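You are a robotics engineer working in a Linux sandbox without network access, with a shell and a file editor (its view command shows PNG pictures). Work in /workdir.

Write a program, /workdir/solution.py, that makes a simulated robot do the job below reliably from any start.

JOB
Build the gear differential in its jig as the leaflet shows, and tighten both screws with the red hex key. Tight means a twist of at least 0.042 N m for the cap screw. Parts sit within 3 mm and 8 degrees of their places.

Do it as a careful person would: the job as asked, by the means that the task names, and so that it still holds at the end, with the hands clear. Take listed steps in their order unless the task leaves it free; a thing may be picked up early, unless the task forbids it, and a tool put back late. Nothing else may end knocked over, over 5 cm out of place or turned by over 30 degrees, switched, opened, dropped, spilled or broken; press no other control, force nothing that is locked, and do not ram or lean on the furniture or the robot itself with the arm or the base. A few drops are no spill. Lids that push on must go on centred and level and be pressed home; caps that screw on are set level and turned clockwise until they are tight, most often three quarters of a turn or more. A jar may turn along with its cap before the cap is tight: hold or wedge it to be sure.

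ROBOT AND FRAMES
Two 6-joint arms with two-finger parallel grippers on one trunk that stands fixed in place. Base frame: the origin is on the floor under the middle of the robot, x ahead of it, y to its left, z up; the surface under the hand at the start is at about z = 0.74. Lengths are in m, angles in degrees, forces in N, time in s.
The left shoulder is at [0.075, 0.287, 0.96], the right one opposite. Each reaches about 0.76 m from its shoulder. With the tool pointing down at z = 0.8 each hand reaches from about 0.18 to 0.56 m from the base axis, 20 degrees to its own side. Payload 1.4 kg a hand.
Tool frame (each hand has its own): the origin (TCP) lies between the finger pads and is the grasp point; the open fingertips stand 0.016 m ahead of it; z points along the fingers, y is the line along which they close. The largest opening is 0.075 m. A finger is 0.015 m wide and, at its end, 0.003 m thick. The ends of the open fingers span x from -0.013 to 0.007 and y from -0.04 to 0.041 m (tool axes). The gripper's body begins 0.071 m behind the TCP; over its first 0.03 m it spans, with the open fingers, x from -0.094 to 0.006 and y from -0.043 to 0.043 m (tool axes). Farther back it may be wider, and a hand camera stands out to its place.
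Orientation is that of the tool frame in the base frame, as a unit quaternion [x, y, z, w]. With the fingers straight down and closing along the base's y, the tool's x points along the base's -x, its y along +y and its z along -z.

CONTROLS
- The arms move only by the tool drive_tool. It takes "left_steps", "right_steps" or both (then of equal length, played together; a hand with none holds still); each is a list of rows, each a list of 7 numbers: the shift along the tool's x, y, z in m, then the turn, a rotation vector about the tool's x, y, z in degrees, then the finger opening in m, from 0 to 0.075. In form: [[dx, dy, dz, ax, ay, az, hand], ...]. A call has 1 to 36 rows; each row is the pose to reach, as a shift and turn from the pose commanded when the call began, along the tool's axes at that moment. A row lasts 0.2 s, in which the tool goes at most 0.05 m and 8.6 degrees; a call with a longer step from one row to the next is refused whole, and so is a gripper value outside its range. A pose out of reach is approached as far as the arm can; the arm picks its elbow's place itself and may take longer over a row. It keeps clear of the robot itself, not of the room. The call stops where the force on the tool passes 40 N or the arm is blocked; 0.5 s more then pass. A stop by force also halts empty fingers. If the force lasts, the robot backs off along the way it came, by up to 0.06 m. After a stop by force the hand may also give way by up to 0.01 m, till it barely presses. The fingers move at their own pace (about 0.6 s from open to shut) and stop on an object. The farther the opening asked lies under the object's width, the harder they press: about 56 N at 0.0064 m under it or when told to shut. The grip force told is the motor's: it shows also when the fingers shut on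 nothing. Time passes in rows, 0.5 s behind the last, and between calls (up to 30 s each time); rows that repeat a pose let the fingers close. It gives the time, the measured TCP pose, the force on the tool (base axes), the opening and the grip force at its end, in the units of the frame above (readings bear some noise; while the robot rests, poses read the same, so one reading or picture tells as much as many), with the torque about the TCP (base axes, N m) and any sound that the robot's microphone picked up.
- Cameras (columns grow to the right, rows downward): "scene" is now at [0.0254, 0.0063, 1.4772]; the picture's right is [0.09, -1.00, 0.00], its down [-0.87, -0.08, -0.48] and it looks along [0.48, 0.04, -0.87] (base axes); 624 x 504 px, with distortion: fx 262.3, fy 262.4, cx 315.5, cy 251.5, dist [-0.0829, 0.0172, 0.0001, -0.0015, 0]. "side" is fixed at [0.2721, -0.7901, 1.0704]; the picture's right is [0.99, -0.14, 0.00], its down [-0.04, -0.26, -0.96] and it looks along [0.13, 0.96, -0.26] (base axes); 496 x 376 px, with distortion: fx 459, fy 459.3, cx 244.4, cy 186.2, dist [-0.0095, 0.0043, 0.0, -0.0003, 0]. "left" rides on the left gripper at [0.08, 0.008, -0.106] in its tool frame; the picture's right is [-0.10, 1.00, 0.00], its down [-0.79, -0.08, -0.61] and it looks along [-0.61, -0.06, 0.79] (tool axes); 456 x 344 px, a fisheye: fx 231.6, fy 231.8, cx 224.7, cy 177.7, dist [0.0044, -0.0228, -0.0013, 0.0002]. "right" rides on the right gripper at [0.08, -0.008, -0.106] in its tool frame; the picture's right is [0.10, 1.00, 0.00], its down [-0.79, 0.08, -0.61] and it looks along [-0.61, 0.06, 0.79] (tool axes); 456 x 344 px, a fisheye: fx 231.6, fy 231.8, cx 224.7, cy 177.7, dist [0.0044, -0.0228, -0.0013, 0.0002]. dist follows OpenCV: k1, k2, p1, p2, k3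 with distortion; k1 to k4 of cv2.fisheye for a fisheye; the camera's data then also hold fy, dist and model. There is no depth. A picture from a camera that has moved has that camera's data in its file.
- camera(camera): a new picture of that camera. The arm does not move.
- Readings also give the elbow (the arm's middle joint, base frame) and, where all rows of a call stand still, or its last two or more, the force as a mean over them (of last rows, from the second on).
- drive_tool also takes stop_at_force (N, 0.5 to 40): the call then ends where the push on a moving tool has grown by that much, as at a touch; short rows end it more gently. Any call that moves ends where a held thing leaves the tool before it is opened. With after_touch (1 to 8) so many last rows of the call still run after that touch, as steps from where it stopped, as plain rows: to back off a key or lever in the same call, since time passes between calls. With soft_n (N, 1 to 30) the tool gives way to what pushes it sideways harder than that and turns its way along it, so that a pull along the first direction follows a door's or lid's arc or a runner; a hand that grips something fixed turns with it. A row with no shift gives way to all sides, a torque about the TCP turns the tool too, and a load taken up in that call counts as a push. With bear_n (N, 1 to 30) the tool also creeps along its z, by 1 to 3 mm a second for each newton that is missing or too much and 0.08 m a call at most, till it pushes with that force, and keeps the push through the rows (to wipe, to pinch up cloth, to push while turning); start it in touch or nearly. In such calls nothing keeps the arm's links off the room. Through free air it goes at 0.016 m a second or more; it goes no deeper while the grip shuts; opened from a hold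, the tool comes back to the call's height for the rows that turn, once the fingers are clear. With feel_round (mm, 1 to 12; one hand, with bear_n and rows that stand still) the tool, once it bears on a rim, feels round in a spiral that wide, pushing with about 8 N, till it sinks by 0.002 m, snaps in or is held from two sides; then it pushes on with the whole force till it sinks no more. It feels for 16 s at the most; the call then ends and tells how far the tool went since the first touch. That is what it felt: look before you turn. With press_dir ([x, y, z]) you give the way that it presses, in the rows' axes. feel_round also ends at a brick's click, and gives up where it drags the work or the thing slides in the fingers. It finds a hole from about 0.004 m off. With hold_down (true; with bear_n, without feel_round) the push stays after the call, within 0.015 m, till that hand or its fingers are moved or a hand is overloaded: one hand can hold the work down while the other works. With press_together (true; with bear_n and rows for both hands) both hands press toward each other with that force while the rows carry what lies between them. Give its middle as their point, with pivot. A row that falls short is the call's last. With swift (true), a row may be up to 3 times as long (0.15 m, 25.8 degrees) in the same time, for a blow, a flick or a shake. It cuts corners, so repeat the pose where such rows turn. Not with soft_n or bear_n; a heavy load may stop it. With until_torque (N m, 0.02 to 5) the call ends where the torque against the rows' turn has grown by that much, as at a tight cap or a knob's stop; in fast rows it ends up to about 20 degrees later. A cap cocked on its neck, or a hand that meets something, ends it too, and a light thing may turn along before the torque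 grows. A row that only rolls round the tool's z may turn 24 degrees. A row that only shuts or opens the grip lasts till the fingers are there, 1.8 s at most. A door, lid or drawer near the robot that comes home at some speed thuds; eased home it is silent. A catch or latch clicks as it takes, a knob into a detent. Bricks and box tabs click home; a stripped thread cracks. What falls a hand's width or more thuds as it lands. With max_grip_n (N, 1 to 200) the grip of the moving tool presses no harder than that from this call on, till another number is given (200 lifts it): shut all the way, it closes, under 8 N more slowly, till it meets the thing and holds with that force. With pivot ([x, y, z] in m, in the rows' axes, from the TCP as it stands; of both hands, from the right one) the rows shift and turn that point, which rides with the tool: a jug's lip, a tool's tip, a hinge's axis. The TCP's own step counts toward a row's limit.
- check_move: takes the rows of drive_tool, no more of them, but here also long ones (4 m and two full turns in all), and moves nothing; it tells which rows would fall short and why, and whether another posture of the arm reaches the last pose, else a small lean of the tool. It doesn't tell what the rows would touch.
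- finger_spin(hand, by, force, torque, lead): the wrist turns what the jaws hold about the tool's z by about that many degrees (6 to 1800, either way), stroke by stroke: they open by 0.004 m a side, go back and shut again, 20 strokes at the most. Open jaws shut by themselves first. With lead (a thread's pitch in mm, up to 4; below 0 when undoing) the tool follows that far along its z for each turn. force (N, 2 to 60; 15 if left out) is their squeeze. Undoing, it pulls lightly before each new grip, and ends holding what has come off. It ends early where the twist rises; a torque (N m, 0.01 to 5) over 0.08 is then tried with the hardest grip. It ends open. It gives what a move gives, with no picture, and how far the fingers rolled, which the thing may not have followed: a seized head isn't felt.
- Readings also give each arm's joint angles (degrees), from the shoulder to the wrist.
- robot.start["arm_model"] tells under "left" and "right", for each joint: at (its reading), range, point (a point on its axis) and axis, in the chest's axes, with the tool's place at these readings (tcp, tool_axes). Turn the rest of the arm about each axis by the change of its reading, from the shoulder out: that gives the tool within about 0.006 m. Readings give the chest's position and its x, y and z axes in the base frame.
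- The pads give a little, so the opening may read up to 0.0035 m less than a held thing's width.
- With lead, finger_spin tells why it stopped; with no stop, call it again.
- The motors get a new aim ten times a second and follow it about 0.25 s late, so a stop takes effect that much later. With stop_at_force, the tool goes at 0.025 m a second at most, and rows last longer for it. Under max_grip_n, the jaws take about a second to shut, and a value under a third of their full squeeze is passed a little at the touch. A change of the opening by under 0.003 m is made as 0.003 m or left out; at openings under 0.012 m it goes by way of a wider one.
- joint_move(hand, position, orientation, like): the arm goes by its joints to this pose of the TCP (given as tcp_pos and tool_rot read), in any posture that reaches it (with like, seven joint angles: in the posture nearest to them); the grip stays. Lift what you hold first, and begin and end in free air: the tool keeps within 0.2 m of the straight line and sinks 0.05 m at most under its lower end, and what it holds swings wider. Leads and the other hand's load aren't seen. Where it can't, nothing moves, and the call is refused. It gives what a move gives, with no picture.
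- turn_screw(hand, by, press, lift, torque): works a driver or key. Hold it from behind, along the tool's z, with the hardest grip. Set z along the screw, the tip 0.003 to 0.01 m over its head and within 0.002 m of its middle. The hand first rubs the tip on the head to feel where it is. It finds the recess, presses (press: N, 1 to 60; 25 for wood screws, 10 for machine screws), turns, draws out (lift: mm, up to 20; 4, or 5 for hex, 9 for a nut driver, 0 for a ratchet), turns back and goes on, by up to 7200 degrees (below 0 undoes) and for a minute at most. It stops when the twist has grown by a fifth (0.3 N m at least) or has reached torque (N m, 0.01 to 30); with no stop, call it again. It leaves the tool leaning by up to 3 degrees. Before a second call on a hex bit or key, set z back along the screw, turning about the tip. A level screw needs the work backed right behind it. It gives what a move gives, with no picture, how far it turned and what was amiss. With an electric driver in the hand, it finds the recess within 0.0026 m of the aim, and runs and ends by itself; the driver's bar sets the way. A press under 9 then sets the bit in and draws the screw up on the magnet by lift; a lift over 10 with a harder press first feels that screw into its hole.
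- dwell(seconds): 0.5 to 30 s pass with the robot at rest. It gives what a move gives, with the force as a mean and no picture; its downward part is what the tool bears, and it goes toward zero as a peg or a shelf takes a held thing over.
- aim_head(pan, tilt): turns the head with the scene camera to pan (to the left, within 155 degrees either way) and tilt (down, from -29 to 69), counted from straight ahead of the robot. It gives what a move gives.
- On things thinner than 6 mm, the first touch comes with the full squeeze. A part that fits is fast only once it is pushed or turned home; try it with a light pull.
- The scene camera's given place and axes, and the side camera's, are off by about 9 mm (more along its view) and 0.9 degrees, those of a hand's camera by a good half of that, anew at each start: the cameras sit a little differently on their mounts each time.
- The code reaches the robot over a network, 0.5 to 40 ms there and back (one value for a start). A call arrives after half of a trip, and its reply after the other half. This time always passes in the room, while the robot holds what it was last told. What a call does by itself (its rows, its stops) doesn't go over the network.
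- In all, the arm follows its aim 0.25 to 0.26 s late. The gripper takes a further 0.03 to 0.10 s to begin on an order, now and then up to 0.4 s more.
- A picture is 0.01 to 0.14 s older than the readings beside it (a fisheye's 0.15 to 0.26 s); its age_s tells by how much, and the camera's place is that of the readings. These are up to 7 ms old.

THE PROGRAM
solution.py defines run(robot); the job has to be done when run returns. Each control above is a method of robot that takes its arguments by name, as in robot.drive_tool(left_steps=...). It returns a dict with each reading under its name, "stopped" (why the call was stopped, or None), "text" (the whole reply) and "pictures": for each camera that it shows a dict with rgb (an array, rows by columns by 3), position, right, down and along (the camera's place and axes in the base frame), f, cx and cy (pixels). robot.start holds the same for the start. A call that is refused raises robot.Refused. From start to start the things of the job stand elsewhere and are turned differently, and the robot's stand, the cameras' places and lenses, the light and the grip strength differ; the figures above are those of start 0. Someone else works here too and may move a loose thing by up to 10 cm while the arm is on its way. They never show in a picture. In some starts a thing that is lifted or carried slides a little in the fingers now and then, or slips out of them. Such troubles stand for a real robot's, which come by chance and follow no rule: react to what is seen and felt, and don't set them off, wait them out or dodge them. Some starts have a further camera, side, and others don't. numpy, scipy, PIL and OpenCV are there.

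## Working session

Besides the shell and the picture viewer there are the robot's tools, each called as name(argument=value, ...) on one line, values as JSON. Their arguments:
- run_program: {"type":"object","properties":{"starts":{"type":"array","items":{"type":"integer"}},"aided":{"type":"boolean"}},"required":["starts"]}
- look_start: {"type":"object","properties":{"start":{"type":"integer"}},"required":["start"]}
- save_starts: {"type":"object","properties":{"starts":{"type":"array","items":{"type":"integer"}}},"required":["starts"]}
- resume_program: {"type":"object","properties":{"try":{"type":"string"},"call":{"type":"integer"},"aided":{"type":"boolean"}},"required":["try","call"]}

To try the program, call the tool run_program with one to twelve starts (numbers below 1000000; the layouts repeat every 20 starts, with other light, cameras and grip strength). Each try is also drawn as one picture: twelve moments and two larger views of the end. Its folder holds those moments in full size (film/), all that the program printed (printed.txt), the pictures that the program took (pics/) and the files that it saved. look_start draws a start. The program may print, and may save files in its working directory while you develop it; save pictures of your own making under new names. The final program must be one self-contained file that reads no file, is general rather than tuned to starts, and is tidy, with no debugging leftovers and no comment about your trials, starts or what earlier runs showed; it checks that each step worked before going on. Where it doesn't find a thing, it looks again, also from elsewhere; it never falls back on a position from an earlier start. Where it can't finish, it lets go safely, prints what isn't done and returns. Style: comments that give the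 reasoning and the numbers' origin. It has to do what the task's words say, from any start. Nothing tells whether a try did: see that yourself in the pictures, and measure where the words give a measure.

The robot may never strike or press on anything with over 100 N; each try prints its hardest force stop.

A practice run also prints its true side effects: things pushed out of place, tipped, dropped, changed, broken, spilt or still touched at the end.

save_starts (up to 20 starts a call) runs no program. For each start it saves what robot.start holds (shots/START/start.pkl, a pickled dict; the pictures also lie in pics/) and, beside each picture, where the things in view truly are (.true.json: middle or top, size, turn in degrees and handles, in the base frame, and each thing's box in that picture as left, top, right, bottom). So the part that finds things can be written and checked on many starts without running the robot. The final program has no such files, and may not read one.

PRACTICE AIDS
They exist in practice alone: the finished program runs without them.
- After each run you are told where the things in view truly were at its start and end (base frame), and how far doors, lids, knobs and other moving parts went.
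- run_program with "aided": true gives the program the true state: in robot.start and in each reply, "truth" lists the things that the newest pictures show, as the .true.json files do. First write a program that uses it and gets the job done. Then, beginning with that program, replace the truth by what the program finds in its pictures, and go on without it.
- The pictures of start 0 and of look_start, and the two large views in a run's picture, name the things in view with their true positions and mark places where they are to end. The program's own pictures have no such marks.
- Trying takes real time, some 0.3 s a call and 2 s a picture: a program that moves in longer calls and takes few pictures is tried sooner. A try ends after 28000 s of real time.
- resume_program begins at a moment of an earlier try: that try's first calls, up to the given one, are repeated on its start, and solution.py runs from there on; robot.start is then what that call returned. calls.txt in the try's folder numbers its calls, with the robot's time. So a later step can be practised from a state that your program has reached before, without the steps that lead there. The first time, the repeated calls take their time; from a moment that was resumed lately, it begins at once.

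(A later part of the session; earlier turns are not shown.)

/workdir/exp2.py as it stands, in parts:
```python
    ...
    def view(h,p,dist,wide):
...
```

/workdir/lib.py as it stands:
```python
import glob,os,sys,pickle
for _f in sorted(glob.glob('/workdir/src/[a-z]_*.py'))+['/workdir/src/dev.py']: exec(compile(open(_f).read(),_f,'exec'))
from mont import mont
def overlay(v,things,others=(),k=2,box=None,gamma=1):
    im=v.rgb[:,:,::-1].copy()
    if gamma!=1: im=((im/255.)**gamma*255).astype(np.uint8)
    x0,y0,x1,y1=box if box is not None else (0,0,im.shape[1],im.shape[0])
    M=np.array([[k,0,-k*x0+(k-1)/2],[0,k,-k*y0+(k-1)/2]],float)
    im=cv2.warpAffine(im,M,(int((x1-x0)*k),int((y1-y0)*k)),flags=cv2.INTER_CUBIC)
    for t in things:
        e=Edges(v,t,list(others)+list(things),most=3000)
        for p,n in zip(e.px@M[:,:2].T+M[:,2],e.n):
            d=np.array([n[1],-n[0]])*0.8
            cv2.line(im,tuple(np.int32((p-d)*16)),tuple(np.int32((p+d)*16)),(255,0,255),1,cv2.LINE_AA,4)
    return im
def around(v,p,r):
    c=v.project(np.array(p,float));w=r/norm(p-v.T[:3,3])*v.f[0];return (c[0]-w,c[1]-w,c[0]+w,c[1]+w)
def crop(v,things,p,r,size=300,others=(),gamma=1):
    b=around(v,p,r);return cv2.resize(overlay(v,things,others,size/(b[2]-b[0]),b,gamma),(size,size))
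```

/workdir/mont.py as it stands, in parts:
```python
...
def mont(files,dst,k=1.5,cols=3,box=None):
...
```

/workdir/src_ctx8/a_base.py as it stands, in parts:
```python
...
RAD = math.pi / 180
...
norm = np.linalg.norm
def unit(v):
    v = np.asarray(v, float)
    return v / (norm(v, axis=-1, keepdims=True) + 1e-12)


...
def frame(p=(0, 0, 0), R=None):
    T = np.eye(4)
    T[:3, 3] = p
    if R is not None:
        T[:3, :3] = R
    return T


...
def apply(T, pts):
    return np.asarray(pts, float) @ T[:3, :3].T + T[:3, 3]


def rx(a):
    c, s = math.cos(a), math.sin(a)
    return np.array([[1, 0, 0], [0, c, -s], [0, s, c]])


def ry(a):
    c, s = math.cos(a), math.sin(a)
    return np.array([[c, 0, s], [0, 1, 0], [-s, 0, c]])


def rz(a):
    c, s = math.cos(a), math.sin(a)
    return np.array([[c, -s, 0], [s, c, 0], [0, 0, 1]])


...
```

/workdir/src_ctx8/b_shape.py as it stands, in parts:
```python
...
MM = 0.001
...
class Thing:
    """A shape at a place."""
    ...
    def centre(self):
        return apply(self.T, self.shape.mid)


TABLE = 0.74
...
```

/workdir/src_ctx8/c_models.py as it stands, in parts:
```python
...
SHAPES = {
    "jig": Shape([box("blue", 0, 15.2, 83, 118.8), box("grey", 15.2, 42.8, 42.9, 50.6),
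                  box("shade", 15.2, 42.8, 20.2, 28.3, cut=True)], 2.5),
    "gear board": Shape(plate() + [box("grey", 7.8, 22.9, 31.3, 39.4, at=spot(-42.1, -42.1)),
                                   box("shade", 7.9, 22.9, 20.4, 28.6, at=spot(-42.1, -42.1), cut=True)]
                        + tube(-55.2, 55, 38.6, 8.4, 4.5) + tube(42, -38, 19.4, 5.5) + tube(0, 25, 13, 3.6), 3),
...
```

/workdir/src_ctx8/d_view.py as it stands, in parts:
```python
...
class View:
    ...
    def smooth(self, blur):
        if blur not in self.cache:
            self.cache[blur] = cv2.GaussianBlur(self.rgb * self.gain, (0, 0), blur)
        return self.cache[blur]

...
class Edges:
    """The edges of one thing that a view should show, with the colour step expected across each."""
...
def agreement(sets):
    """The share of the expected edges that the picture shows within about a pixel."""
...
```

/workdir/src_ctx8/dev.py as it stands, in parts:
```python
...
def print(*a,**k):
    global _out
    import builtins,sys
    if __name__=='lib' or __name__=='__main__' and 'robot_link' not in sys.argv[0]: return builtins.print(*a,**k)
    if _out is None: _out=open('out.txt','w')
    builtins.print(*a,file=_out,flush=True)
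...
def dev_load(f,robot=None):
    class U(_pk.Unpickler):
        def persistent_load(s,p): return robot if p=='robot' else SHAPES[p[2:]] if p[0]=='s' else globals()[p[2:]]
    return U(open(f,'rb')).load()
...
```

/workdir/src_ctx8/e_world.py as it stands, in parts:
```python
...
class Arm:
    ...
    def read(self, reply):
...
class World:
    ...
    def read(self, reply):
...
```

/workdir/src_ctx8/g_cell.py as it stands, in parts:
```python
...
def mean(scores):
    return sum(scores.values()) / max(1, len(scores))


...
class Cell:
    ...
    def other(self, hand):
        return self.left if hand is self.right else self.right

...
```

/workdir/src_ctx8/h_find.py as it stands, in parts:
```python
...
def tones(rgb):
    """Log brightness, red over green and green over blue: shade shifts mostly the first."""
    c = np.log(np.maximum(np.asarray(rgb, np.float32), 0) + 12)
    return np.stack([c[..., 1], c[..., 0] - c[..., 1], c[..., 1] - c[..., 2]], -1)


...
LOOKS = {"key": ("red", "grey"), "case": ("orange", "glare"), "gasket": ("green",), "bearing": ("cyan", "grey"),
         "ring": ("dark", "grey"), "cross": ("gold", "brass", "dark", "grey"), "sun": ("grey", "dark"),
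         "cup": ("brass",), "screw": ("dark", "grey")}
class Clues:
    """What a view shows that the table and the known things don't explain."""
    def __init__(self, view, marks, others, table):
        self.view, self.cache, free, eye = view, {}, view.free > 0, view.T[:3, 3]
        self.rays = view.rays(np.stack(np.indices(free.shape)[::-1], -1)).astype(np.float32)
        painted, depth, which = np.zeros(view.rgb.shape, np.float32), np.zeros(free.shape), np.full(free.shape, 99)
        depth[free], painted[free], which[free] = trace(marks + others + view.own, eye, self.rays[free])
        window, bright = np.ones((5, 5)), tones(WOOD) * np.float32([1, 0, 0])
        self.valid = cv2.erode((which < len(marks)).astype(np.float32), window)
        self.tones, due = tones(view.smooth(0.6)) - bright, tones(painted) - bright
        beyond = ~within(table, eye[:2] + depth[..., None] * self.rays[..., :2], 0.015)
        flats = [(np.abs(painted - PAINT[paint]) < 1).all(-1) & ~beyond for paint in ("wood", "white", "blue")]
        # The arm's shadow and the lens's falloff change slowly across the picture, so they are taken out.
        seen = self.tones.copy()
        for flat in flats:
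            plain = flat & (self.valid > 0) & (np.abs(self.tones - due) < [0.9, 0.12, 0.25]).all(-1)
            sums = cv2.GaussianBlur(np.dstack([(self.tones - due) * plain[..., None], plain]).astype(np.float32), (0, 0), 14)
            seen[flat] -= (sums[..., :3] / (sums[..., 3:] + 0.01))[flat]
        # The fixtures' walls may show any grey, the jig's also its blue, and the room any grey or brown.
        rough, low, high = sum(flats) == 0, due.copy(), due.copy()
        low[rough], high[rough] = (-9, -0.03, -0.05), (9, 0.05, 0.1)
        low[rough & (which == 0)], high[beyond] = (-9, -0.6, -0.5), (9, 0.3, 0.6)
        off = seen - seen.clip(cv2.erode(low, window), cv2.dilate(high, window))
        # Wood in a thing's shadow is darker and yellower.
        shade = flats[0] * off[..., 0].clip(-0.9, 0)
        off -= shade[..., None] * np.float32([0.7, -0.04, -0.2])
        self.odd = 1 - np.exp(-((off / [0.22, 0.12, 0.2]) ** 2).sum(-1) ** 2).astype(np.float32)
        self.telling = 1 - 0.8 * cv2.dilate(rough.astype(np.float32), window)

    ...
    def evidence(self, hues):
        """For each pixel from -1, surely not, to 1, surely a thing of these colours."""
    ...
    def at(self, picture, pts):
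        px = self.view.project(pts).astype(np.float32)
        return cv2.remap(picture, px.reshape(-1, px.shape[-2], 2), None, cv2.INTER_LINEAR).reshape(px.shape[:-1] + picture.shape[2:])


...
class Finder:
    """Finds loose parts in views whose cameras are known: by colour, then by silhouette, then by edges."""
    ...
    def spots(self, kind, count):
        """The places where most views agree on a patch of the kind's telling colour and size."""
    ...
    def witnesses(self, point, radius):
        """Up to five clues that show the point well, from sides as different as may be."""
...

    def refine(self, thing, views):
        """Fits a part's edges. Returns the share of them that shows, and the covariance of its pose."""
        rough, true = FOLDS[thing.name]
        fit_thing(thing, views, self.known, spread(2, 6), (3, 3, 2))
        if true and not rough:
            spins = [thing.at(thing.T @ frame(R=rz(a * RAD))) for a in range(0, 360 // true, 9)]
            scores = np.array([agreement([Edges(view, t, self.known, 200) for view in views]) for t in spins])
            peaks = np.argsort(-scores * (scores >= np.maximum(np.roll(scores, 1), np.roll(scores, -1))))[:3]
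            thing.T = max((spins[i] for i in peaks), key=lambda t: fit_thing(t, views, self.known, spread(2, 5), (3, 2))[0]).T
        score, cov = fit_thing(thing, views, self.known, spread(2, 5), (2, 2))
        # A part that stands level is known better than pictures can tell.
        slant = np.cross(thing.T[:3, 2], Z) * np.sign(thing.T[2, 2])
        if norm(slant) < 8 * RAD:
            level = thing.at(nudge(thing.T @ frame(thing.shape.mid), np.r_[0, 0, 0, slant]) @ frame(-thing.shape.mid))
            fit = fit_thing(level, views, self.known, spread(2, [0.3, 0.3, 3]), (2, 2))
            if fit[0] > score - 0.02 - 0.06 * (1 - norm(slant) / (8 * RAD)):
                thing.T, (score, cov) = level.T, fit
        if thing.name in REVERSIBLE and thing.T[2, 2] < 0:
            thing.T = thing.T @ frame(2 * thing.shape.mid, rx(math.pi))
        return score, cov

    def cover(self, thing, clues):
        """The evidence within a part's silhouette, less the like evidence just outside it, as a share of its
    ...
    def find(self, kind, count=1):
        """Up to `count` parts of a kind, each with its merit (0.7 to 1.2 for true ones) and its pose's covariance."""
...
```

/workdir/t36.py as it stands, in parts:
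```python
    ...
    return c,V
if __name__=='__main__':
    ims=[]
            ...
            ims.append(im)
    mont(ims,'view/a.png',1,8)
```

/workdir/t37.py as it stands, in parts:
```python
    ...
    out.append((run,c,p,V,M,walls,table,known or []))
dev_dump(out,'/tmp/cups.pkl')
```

```bash
cd /workdir; cat > t38.py <<'EOF'
import lib
from lib import *
from lib import _tm
import builtins
D=dev_load('/tmp/cups.pkl');AX={2:None,4:None,6:None,11:None,19:None}
verbose=os.environ.get('V')
if not verbose: lib.__dict__['print']=lambda *a,**k:None
def subsets(p,V):
    star=[x for x in V if x[2]][:3];sur=[x for x in V if x[0]<20];rng=np.random.default_rng(1);out=[]
    if len(sur)>1: out.append(('survey',sur))
    if star: out.append(('study',star+sorted(sur,key=lambda x:norm(p-x[1].T[:3,3]))[:2]))
    near=[x for x in V if norm(p-x[1].T[:3,3])<.235 and x[0]>=20 and not x[2]]
    for k in range(2):
        if len(near)>=4: out.append(('rand',[near[i] for i in rng.choice(len(near),3,replace=False)]+sur[:2]))
    return out
if __name__=='__main__':
  for i in map(int,sys.argv[1:]):
    run,c,p,V,M,walls,table,known=D[i]
    for tag,S in subsets(p,V):
        t0=_tm.time();F=Finder([x[1] for x in S],M,walls+known,table,p,.018);g=F.find('cup');o='-'
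        if g:
            me,th,cov=g[0];a=th.T[:3,2]
            o='%.2f %s tilt %.0f/%d az %.0f spin %.0f %s'%(me,((th.centre()-p)*1e3).round(1),math.acos(a[2])/RAD,c['tilt'],math.atan2(a[1],a[0])/RAD,math.asin(min(1,abs(th.T[2,0])))/RAD,getattr(F,'dbg',''))
        builtins.print(run[:3],run[-2:],'L%d'%(int(run[-2:])%20),tag,[x[0] for x in S],o,'%.0fs'%(_tm.time()-t0),flush=True)
EOF
cat > ct.sh <<'EOF'
export OMP_NUM_THREADS=1 OPENBLAS_NUM_THREADS=1; (python3 t38.py 0 1 2 3 4 5 13 14 > /tmp/f1.txt 2>&1 &  python3 t38.py 6 7 8 9 11 12 15 16 > /tmp/f2.txt 2>&1; wait); cat /tmp/f1.txt /tmp/f2.txt
EOF
nproc; time bash ct.sh
```

```text
2
036 82 L2 survey [13, 15] 0.58 [-0.3 -0.1 -1. ] tilt 94/88 az 177 spin 54  6s
036 82 L2 study [1067, 1069, 1071, 13, 15] 0.52 [-0.   0.  -0.2] tilt 90/88 az -4 spin 0  22s
036 82 L2 rand [92, 85, 97, 13, 15] 0.63 [ 0.8  3.2 -1.3] tilt 97/88 az 178 spin 74  13s
036 82 L2 rand [95, 185, 81, 13, 15] 0.65 [-0.3  0.3  0.5] tilt 88/88 az -5 spin 1  12s
033 62 L2 survey [13, 15] 0.49 [-0.4  1.5  4.6] tilt 35/88 az 30 spin 16  2s
033 62 L2 rand [89, 87, 99, 13, 15] 0.57 [ 2.2  2.4 -0.9] tilt 83/88 az 168 spin 82  5s
033 62 L2 rand [97, 150, 35, 13, 15] 0.72 [ 0.4 -1.1 -1.1] tilt 90/88 az 173 spin 75  14s
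031 42 L2 survey [13, 15] 0.60 [-0.2  0.  -0.8] tilt 92/88 az 175 spin 62  4s
031 42 L2 rand [128, 126, 131, 13, 15] 0.63 [-0.2  0.5  0.3] tilt 92/88 az 175 spin 67  15s
031 42 L2 rand [129, 133, 41, 13, 15] 0.66 [-0.3  0.4  0.1] tilt 91/88 az 175 spin 67  14s
036 84 L4 rand [236, 203, 297, 14] 0.80 [-0.9 -0.7 -0.5] tilt 92/90 az 2 spin 28  7s
036 84 L4 rand [297, 325, 175, 14] 0.81 [-0.8 -0.7 -0.4] tilt 90/90 az -179 spin 79  4s
033 64 L4 rand [509, 483, 1078, 15] 0.71 [-0.1 -0.9 -1.1] tilt 92/90 az -177 spin 79  7s
033 64 L4 rand [1078, 1269, 199, 15] 0.68 [-0.  -0.8 -0.4] tilt 90/90 az 180 spin 78  12s
036 87 L7 survey [9, 13, 15] 0.88 [-0.2  0.4  0.7] tilt 0/0 az -44 spin 0  3s
036 87 L7 study [1621, 1623, 1625, 13, 15] 0.84 [ 0.2 -0.4 -0.5] tilt 0/0 az 123 spin 0  6s
036 87 L7 rand [161, 145, 201, 9, 13] 0.78 [0.1 0.  0.7] tilt 0/0 az 63 spin 0  18s
036 87 L7 rand [203, 1080, 37, 9, 13] 0.73 [ 0.8 -0.1 -0.6] tilt 0/0 az -164 spin 0  22s
036 92 L12 survey [15, 17] 0.71 [-0.2 -1.   0.5] tilt 0/0 az -159 spin 0  12s
036 92 L12 study [976, 978, 980, 17, 15] 0.81 [-0.  -0.8 -0.2] tilt 0/0 az -165 spin 0  6s
036 92 L12 rand [90, 88, 202, 15, 17] 0.64 [ 0.  -0.5 -0.7] tilt 0/0 az -169 spin 0  23s
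036 92 L12 rand [202, 213, 78, 15, 17] 0.66 [ 0.2 -0.2 -1.3] tilt 0/0 az 163 spin 0  22s
036 86 L6 survey [15, 17] - 8s
036 86 L6 rand [182, 171, 218, 15, 17] - 9s
036 86 L6 rand [220, 240, 127, 15, 17] 0.49 [-6.2 -0.8  1.7] tilt 87/90 az 88 spin 17  13s
033 66 L6 survey [13, 15] - 7s
033 66 L6 rand [180, 162, 200, 13, 15] 0.54 [-0.3 -0.9  0.3] tilt 91/90 az 85 spin 36  21s
033 66 L6 rand [200, 208, 131, 13, 15] 0.54 [ 0.8 -0.2 -1.1] tilt 91/90 az 84 spin 28  30s
036 99 L19 survey [9, 11, 13, 15] 0.64 [0.  0.3 1.3] tilt 87/88 az -101 spin 15  24s
036 99 L19 study [1545, 1547, 1549, 11, 13] 0.53 [0.4 0.2 2.1] tilt 83/88 az -101 spin 25  11s
036 99 L19 rand [366, 127, 916, 9, 11] 0.66 [-0.1 -0.2  0.1] tilt 89/88 az -100 spin 15  14s
036 99 L19 rand [916, 1122, 35, 9, 11] 0.66 [0.1 0.1 0.5] tilt 89/88 az -100 spin 57  21s
012 22 L2 survey [13, 15] 0.58 [ 0.6  4.4 -0.7] tilt 93/88 az 174 spin 78  6s
012 26 L6 survey [15, 17] 0.57 [ 1.  -0.7  0. ] tilt 94/90 az -95 spin 18  6s
012 31 L11 survey [9, 11, 13] 0.62 [0.6 0.1 1.1] tilt 90/90 az -88 spin 36  13s
036 95 L15 survey [9, 13, 15] 1.04 [-0.2 -0.2  0.6] tilt 0/0 az -175 spin 0  2s
036 95 L15 study [2645, 2647, 2649, 13, 15] 0.96 [ 0.3 -0.5 -0.8] tilt 0/0 az 154 spin 0  5s
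036 95 L15 rand [226, 202, 392, 9, 13] 0.96 [-0.1 -0.5  0.4] tilt 0/0 az -168 spin 0  4s
036 95 L15 rand [396, 986, 152, 9, 13] 0.86 [ 0.2 -0.3 -0.5] tilt 0/0 az -169 spin 0  4s
036 81 L1 survey [9, 13, 15] 0.75 [-0.3  0.2  0.6] tilt 0/0 az 127 spin 0  6s
036 81 L1 study [3158, 3160, 3162, 13, 9] 0.75 [-0.1 -0.1 -0.4] tilt 0/0 az 102 spin 0  14s
036 81 L1 rand [57, 39, 2532, 9, 13] 0.67 [-0.4  0.3  2.4] tilt 0/0 az 79 spin 0  8s
036 81 L1 rand [2532, 3125, 35, 9, 13] 0.74 [-0.4  0.3  1. ] tilt 0/0 az 62 spin 0  14s
real	4m10.220s
user	8m2.058s
sys	0m2.677s
```

```bash
cd /workdir; cat > t39.py <<'EOF'
from t38 import *
ims=[]
for i,ids in ((6,[182,171,218,15,17]),(7,[180,200]),(0,[1067,1069,1071]),(8,[1545,1547,1549]),(3,[236,203]),(12,[9])):
    run,c,p,V,M,walls,table,known=D[i]
    for n in ids:
        v=[x[1] for x in V if x[0]==n][0];cl=Clues(v,M,walls+known,table);b=around(v,p,.02);k=120/(b[2]-b[0]);A=np.array([[k,0,-k*b[0]],[0,k,-k*b[1]]])
        w=lambda im:cv2.warpAffine(np.ascontiguousarray(im).astype(np.float32),A,(120,120),flags=cv2.INTER_CUBIC)
        g=lambda a:np.dstack([a.clip(0,255).astype(np.uint8)]*3)
        row=[w(v.smooth(.6)).clip(0,255).astype(np.uint8)[:,:,::-1].copy(),g(128+127*w(cl.evidence(LOOKS['cup']))),g(128+200*(w(cl.tones[...,2])-.3))]
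        cv2.putText(row[0],run[-2:]+' %d'%n,(2,12),0,.4,(0,0,255));ims+=row
mont(ims,'view/a.png',1,12)
EOF
python3 t39.py
```

```text
(no output)
```

View /workdir/view/a.png

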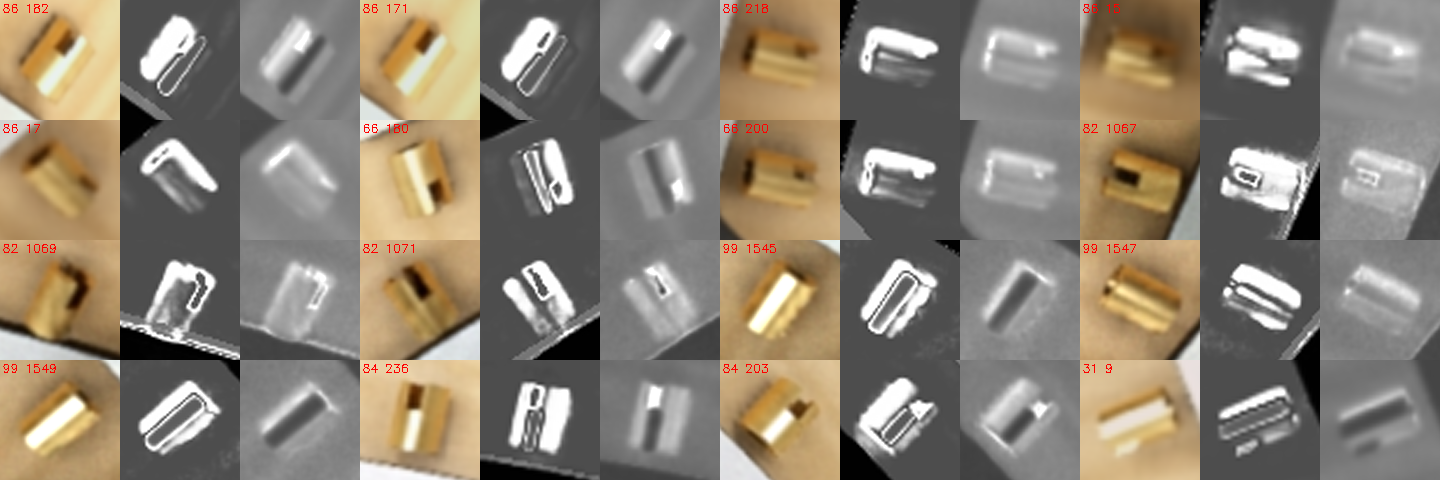

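```bash
cd /workdir; python3 - <<'EOF'
def sub(f,a,b):
    s=open(f).read();assert s.count(a)==1,(f,a,s.count(a));open(f,'w').write(s.replace(a,b))
f='src/h_find.py'
sub(f,'''        self.telling = 1 - 0.8''','''        tint = off / np.float32([0.25, 0.05, 0.1])
        self.tint = (tint / np.sqrt(1 + (tint ** 2).sum(-1, keepdims=True))).astype(np.float32)
        self.telling = 1 - 0.8''')
sub(f,'''    def refine(self, thing, views):''','''    def lying_cup(self, point, clues):
        """The cup's pose if it lies near `point`, and by what factor its slot shows more at that end than at the other.

        Brass mirrors what is round it and has no one colour, but each colour on its mantle runs the mantle's whole
        length, unless the slot breaks it.
        """
        shape, rng = SHAPES["cup"], np.random.default_rng(0)
        radius, sines, lengths = shape.hi[0], np.linspace(-0.9, 0.9, 10)[:, None], np.linspace(-10, 10, 9)[:, None] * MM

        def stripes(tries):
            axes, total = np.c_[np.cos(tries[:, 3]), np.sin(tries[:, 3]), 0 * tries[:, 3]][:, None], 0
            for clue in clues:
                side = unit(np.cross(axes, clue.view.T[:3, 3] - point))
                girth = tries[:, None, :3] + radius * (sines * side + np.sqrt(1 - sines ** 2) * np.cross(side, axes))
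                tint = clue.at(clue.tint * clue.valid[..., None], girth[:, :, None] + lengths * axes[:, None])
                total = total + norm(tint.mean(2), axis=-1).mean(1) / norm(clue.view.T[:3, 3] - point)
            return total

        best = np.array([[*point[:2], TABLE + radius + floor, angle] for floor in (0, 7.8 * MM) for angle in np.arange(8) * math.pi / 8])
        for size, count in ((6, 3000), (3, 800), (1.5, 400), (0.7, 300), (0.3, 200)):
            tries = best[rng.integers(len(best), size=count)] + size * np.array([MM, MM, 0, 2.5 * RAD]) * rng.standard_normal((count, 4))
            best = tries[np.argsort(-stripes(tries))[:12]]
        T = frame(best[0, :3], rz(best[0, 3]) @ ry(90 * RAD))
        spins = np.arange(0, 360, 10) * RAD
        normals, breaks = np.c_[np.cos(spins), np.sin(spins), 0 * spins], np.zeros((2, len(spins)))
        mantle = apply(T, radius * normals[:, None] + np.array([-7.5, -6, -4.5, -1, 0, 1, 4.5, 6, 7.5])[:, None] * MM * Z)
        for clue in clues:
            facing = (normals @ T[:3, :3].T @ unit(clue.view.T[:3, 3] - point) - 0.35).clip(0, 0.3) * clue.at(clue.valid, mantle).min(1)
            thirds = clue.at(clue.tones / np.float32([1, 0.5, 0.8]), mantle).reshape(-1, 3, 3, 3).mean(2)
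            breaks += facing * np.minimum(norm(thirds[:, ::2] - thirds[:, 1:2], axis=-1), 0.6).T ** 2
        breaks = breaks[:, :18] + breaks[:, 18:]
        breaks = breaks + np.roll(breaks, 1, 1) + np.roll(breaks, -1, 1) + 0.003
        end, spin = np.unravel_index(breaks.argmax(), breaks.shape)
        self.dbg = breaks.max(1).round(3)  #dev
        return T @ frame(R=rz(spins[spin]) @ rx(math.pi * (1 - end))) @ frame(-shape.mid), breaks.max() / breaks[1 - end].max()

    def refine(self, thing, views):''')
EOF
cat > t40.py <<'EOF'
from t38 import *
ims=[]
for i in map(int,sys.argv[1:]):
    run,c,p,V,M,walls,table,known=D[i]
    for tag,S in subsets(p,V):
        t0=_tm.time();F=Finder([x[1] for x in S],M,walls+known,table,p,.018);sp=F.spots('cup',1);pt=sp[0] if sp else p+.005;cl=F.witnesses(pt,.008)
        T,k=F.lying_cup(pt,cl);th=Thing('cup',SHAPES['cup'],T);a=T[:3,2]
        sc=agreement([Edges(x.view,th,F.known) for x in cl]);cv=F.cover(th,cl)
        builtins.print(run[:3],run[-2:],'L%d'%(int(run[-2:])%20),tag,len(cl),'spot',((pt-p)*1e3).round(),'->',((th.centre()-p)*1e3).round(1),'az %.0f spin %.0f'%(math.atan2(a[1],a[0])/RAD,math.asin(min(1,abs(T[2,0])))/RAD),F.dbg,'k %.1f sc %.2f cov %.2f'%(k,sc,cv[0]),'%.0fs'%(_tm.time()-t0),flush=True)
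EOF
export OMP_NUM_THREADS=1 OPENBLAS_NUM_THREADS=1; (python3 t40.py 0 1 2 3 4 5 13 14 > /tmp/f1.txt 2>&1 &  python3 t40.py 6 7 8 9 11 12 15 16 > /tmp/f2.txt 2>&1; wait); cat /tmp/f1.txt /tmp/f2.txt
```

```text
Traceback (most recent call last):
  File "/workdir/t40.py", line 6, in <module>
    t0=_tm.time();F=Finder([x[1] for x in S],M,walls+known,table,p,.018);sp=F.spots('cup',1);pt=sp[0] if sp else p+.005;cl=F.witnesses(pt,.008)
       ^^^
NameError: name '_tm' is not defined
Traceback (most recent call last):
  File "/workdir/t40.py", line 6, in <module>
    t0=_tm.time();F=Finder([x[1] for x in S],M,walls+known,table,p,.018);sp=F.spots('cup',1);pt=sp[0] if sp else p+.005;cl=F.witnesses(pt,.008)
       ^^^
NameError: name '_tm' is not defined
```

```bash
cd /workdir && ls -la && wc -l src/*.py && cat build.sh go.py
```

```text
total 90504
drwxr-xr-x 12 agent agent     4096 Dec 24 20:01 .
drwxr-xr-x 22 root  root      4096 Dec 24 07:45 ..
drwxr-xr-x  2 agent agent     4096 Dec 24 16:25 __pycache__
-rw-r--r--  1 agent agent     4915 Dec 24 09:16 aid.py
-rwxr-xr-x  1 agent agent      242 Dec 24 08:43 build.sh
-rw-r--r--  1 agent agent      195 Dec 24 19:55 ct.sh
-rw-r--r--  1 agent agent     1314 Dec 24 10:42 ds.py
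-rw-r--r--  1 agent agent     1448 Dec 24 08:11 exp1.py
-rw-r--r--  1 agent agent     1825 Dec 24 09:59 exp10.py
-rw-r--r--  1 agent agent      944 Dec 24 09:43 exp11.py
-rw-r--r--  1 agent agent     2173 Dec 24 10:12 exp12.py
-rw-r--r--  1 agent agent     1118 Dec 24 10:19 exp13.py
-rw-r--r--  1 agent agent     2162 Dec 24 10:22 exp14.py
-rw-r--r--  1 agent agent     1100 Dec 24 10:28 exp15.py
-rw-r--r--  1 agent agent     2352 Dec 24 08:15 exp2.py
-rw-r--r--  1 agent agent     1978 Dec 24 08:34 exp3.py
-rw-r--r--  1 agent agent     2538 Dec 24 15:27 exp34.py
-rw-r--r--  1 agent agent     1224 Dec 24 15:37 exp35.py
-rw-r--r--  1 agent agent     1216 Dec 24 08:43 exp4.py
-rw-r--r--  1 agent agent     1462 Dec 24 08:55 exp5.py
-rw-r--r--  1 agent agent      660 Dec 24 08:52 exp6.py
-rw-r--r--  1 agent agent     1313 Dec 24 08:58 exp7.py
-rw-r--r--  1 agent agent      700 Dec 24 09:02 exp8.py
-rw-r--r--  1 agent agent      612 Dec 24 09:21 exp9.py
-rw-r--r--  1 agent agent      236 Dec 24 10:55 ft.sh
-rw-r--r--  1 agent agent     2021 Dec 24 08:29 geo.json
-rw-r--r--  1 agent agent 92148137 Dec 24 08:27 geo3.pkl
-rw-r--r--  1 agent agent     3239 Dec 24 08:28 geofit.py
-rw-r--r--  1 agent agent      512 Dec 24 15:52 go.py
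-rw-r--r--  1 agent agent      618 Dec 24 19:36 jl.py
-rw-r--r--  1 agent agent     1359 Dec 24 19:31 ks.py
-rw-r--r--  1 agent agent      299 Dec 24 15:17 ks.sh
-rw-r--r--  1 agent agent     1094 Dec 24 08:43 lib.py
-rw-r--r--  1 agent agent      347 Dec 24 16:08 mk.sh
-rw-r--r--  1 agent agent      791 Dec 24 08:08 mont.py
drwxr-xr-x  4 agent agent     4096 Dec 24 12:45 old
drwxr-xr-x  2 agent agent     4096 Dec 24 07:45 pics
-rwxr-xr-x  1 agent agent      212 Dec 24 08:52 pr.sh
-rw-r--r--  1 agent agent      367 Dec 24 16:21 q1.py
-rw-r--r--  1 agent agent      576 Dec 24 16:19 q2.py
drwxr-xr-x 70 agent agent     4096 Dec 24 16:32 runs
-rw-r--r--  1 agent agent      305 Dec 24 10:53 sel.py
drwxr-xr-x 22 agent agent     4096 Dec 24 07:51 shots
-rw-r--r--  1 agent agent     1398 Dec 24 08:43 show.py
-rw-r--r--  1 agent agent   142621 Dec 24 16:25 solution.py
-rw-r--r--  1 agent agent      387 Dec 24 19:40 sq.sh
drwxr-xr-x  2 agent agent     4096 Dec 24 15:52 src
drwxr-xr-x  2 agent agent     4096 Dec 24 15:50 src_ctx6
drwxr-xr-x  2 agent agent     4096 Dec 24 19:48 src_ctx8
drwxr-xr-x  3 agent agent     4096 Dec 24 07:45 start0
-rw-r--r--  1 agent agent      528 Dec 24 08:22 t1.py
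-rw-r--r--  1 agent agent     1436 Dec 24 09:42 t10.py
-rw-r--r--  1 agent agent      552 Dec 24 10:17 t11.py
-rw-r--r--  1 agent agent      934 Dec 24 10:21 t12.py
-rw-r--r--  1 agent agent     1050 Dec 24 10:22 t13.py
-rw-r--r--  1 agent agent      242 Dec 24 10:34 t14.py
-rw-r--r--  1 agent agent     1136 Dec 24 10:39 t15.py
-rw-r--r--  1 agent agent      887 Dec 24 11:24 t16.py
-rw-r--r--  1 agent agent     1099 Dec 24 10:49 t17.py
-rw-r--r--  1 agent agent     1131 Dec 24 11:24 t18.py
-rw-r--r--  1 agent agent     1467 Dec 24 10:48 t19.py
-rw-r--r--  1 agent agent      605 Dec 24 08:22 t2.py
-rw-r--r--  1 agent agent      918 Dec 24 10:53 t20.py
-rw-r--r--  1 agent agent      514 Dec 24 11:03 t21.py
-rw-r--r--  1 agent agent      629 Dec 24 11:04 t22.py
-rw-r--r--  1 agent agent     2499 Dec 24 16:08 t23.py
-rw-r--r--  1 agent agent     1867 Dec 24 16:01 t24.py
-rw-r--r--  1 agent agent     1122 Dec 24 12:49 t25.py
-rw-r--r--  1 agent agent     3497 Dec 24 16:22 t26.py
-rw-r--r--  1 agent agent     5875 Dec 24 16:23 t27.py
-rw-r--r--  1 agent agent     2688 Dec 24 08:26 t3.py
-rw-r--r--  1 agent agent      951 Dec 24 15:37 t30.py
-rw-r--r--  1 agent agent     1982 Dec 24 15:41 t31.py
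-rw-r--r--  1 agent agent      753 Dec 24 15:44 t32.py
-rw-r--r--  1 agent agent     1231 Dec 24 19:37 t33.py
-rw-r--r--  1 agent agent      598 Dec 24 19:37 t34.py
-rw-r--r--  1 agent agent      889 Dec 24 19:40 t35.py
-rw-r--r--  1 agent agent     1273 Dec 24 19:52 t36.py
-rw-r--r--  1 agent agent     1438 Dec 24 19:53 t37.py
-rw-r--r--  1 agent agent     1318 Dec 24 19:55 t38.py
-rw-r--r--  1 agent agent      787 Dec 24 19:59 t39.py
-rw-r--r--  1 agent agent     1833 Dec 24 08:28 t4.py
-rw-r--r--  1 agent agent      731 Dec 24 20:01 t40.py
-rw-r--r--  1 agent agent     1622 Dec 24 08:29 t5.py
-rw-r--r--  1 agent agent      615 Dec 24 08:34 t6.py
-rw-r--r--  1 agent agent      584 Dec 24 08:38 t7.py
-rw-r--r--  1 agent agent     1257 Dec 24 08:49 t8.py
-rw-r--r--  1 agent agent      761 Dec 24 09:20 t9.py
-rw-r--r--  1 agent agent      924 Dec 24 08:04 tr.py
-rw-r--r--  1 agent agent      313 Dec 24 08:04 up.py
drwxr-xr-x  2 agent agent     4096 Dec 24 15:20 view
   141 src/a_base.py
   208 src/b_shape.py
    71 src/c_models.py
   222 src/d_view.py
   100 src/dev.py
   218 src/e_world.py
   229 src/f_motion.py
   235 src/g_cell.py
   367 src/h_find.py
   133 src/i_stock.py
   346 src/j_handle.py
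   216 src/k_fit.py
   240 src/l_key.py
    77 src/m_job.py
  2803 total
#!/bin/bash
# build.sh exp.py : dev build ; build.sh : final build
cd /workdir
if [ -n "$1" ]; then cat src/[a-z]_*.py src/dev.py "$@" > solution.py
else cat src/[a-z]_*.py | grep -v '#dev' > solution.py; fi
python3 -m py_compile solution.py
ATTEMPTS=4
_att=Builder.attempt
def _attempt(self,step,*a):
    try: return _att(self,step,*a)
    except Trouble as t:
        if isinstance(t,Spoilt) or not (a and a[0] in SCREWS+('bearing',)): raise
        print('SKIPPED',a,t);self.recover()
        if a[0] not in self.things: self.world.put(Thing(a[0],SHAPES[KIND[a[0]]],self.seat(a[0])),spread(1,1))
Builder.attempt=_attempt
_run=run
def run(robot):
    import traceback
    try: _run(Rec(robot))
    except Exception: print(traceback.format_exc());raise
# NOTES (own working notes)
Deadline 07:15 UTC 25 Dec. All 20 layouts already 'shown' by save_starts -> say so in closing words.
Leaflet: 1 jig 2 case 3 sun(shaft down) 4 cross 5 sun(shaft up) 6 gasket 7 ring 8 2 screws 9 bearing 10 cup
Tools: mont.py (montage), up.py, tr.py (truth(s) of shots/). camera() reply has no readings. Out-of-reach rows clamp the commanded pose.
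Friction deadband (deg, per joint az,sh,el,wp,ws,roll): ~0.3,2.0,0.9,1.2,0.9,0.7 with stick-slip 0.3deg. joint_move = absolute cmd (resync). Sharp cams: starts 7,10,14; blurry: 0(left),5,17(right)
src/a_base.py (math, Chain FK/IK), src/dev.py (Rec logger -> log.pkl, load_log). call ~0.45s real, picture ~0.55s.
Pictures right after a move are STALE (arm still moving): need ~0.4-0.5 s extra hold/dwell. Link-vs-motor backlash only ~+-0.1deg. Pulses (1 row, amp 1.4-2x band, from centred cmd) give 0.1-0.5deg steps (slope ~0.45); azimuth needs static edge drive. Dither leaves 0.1-0.5deg.
```

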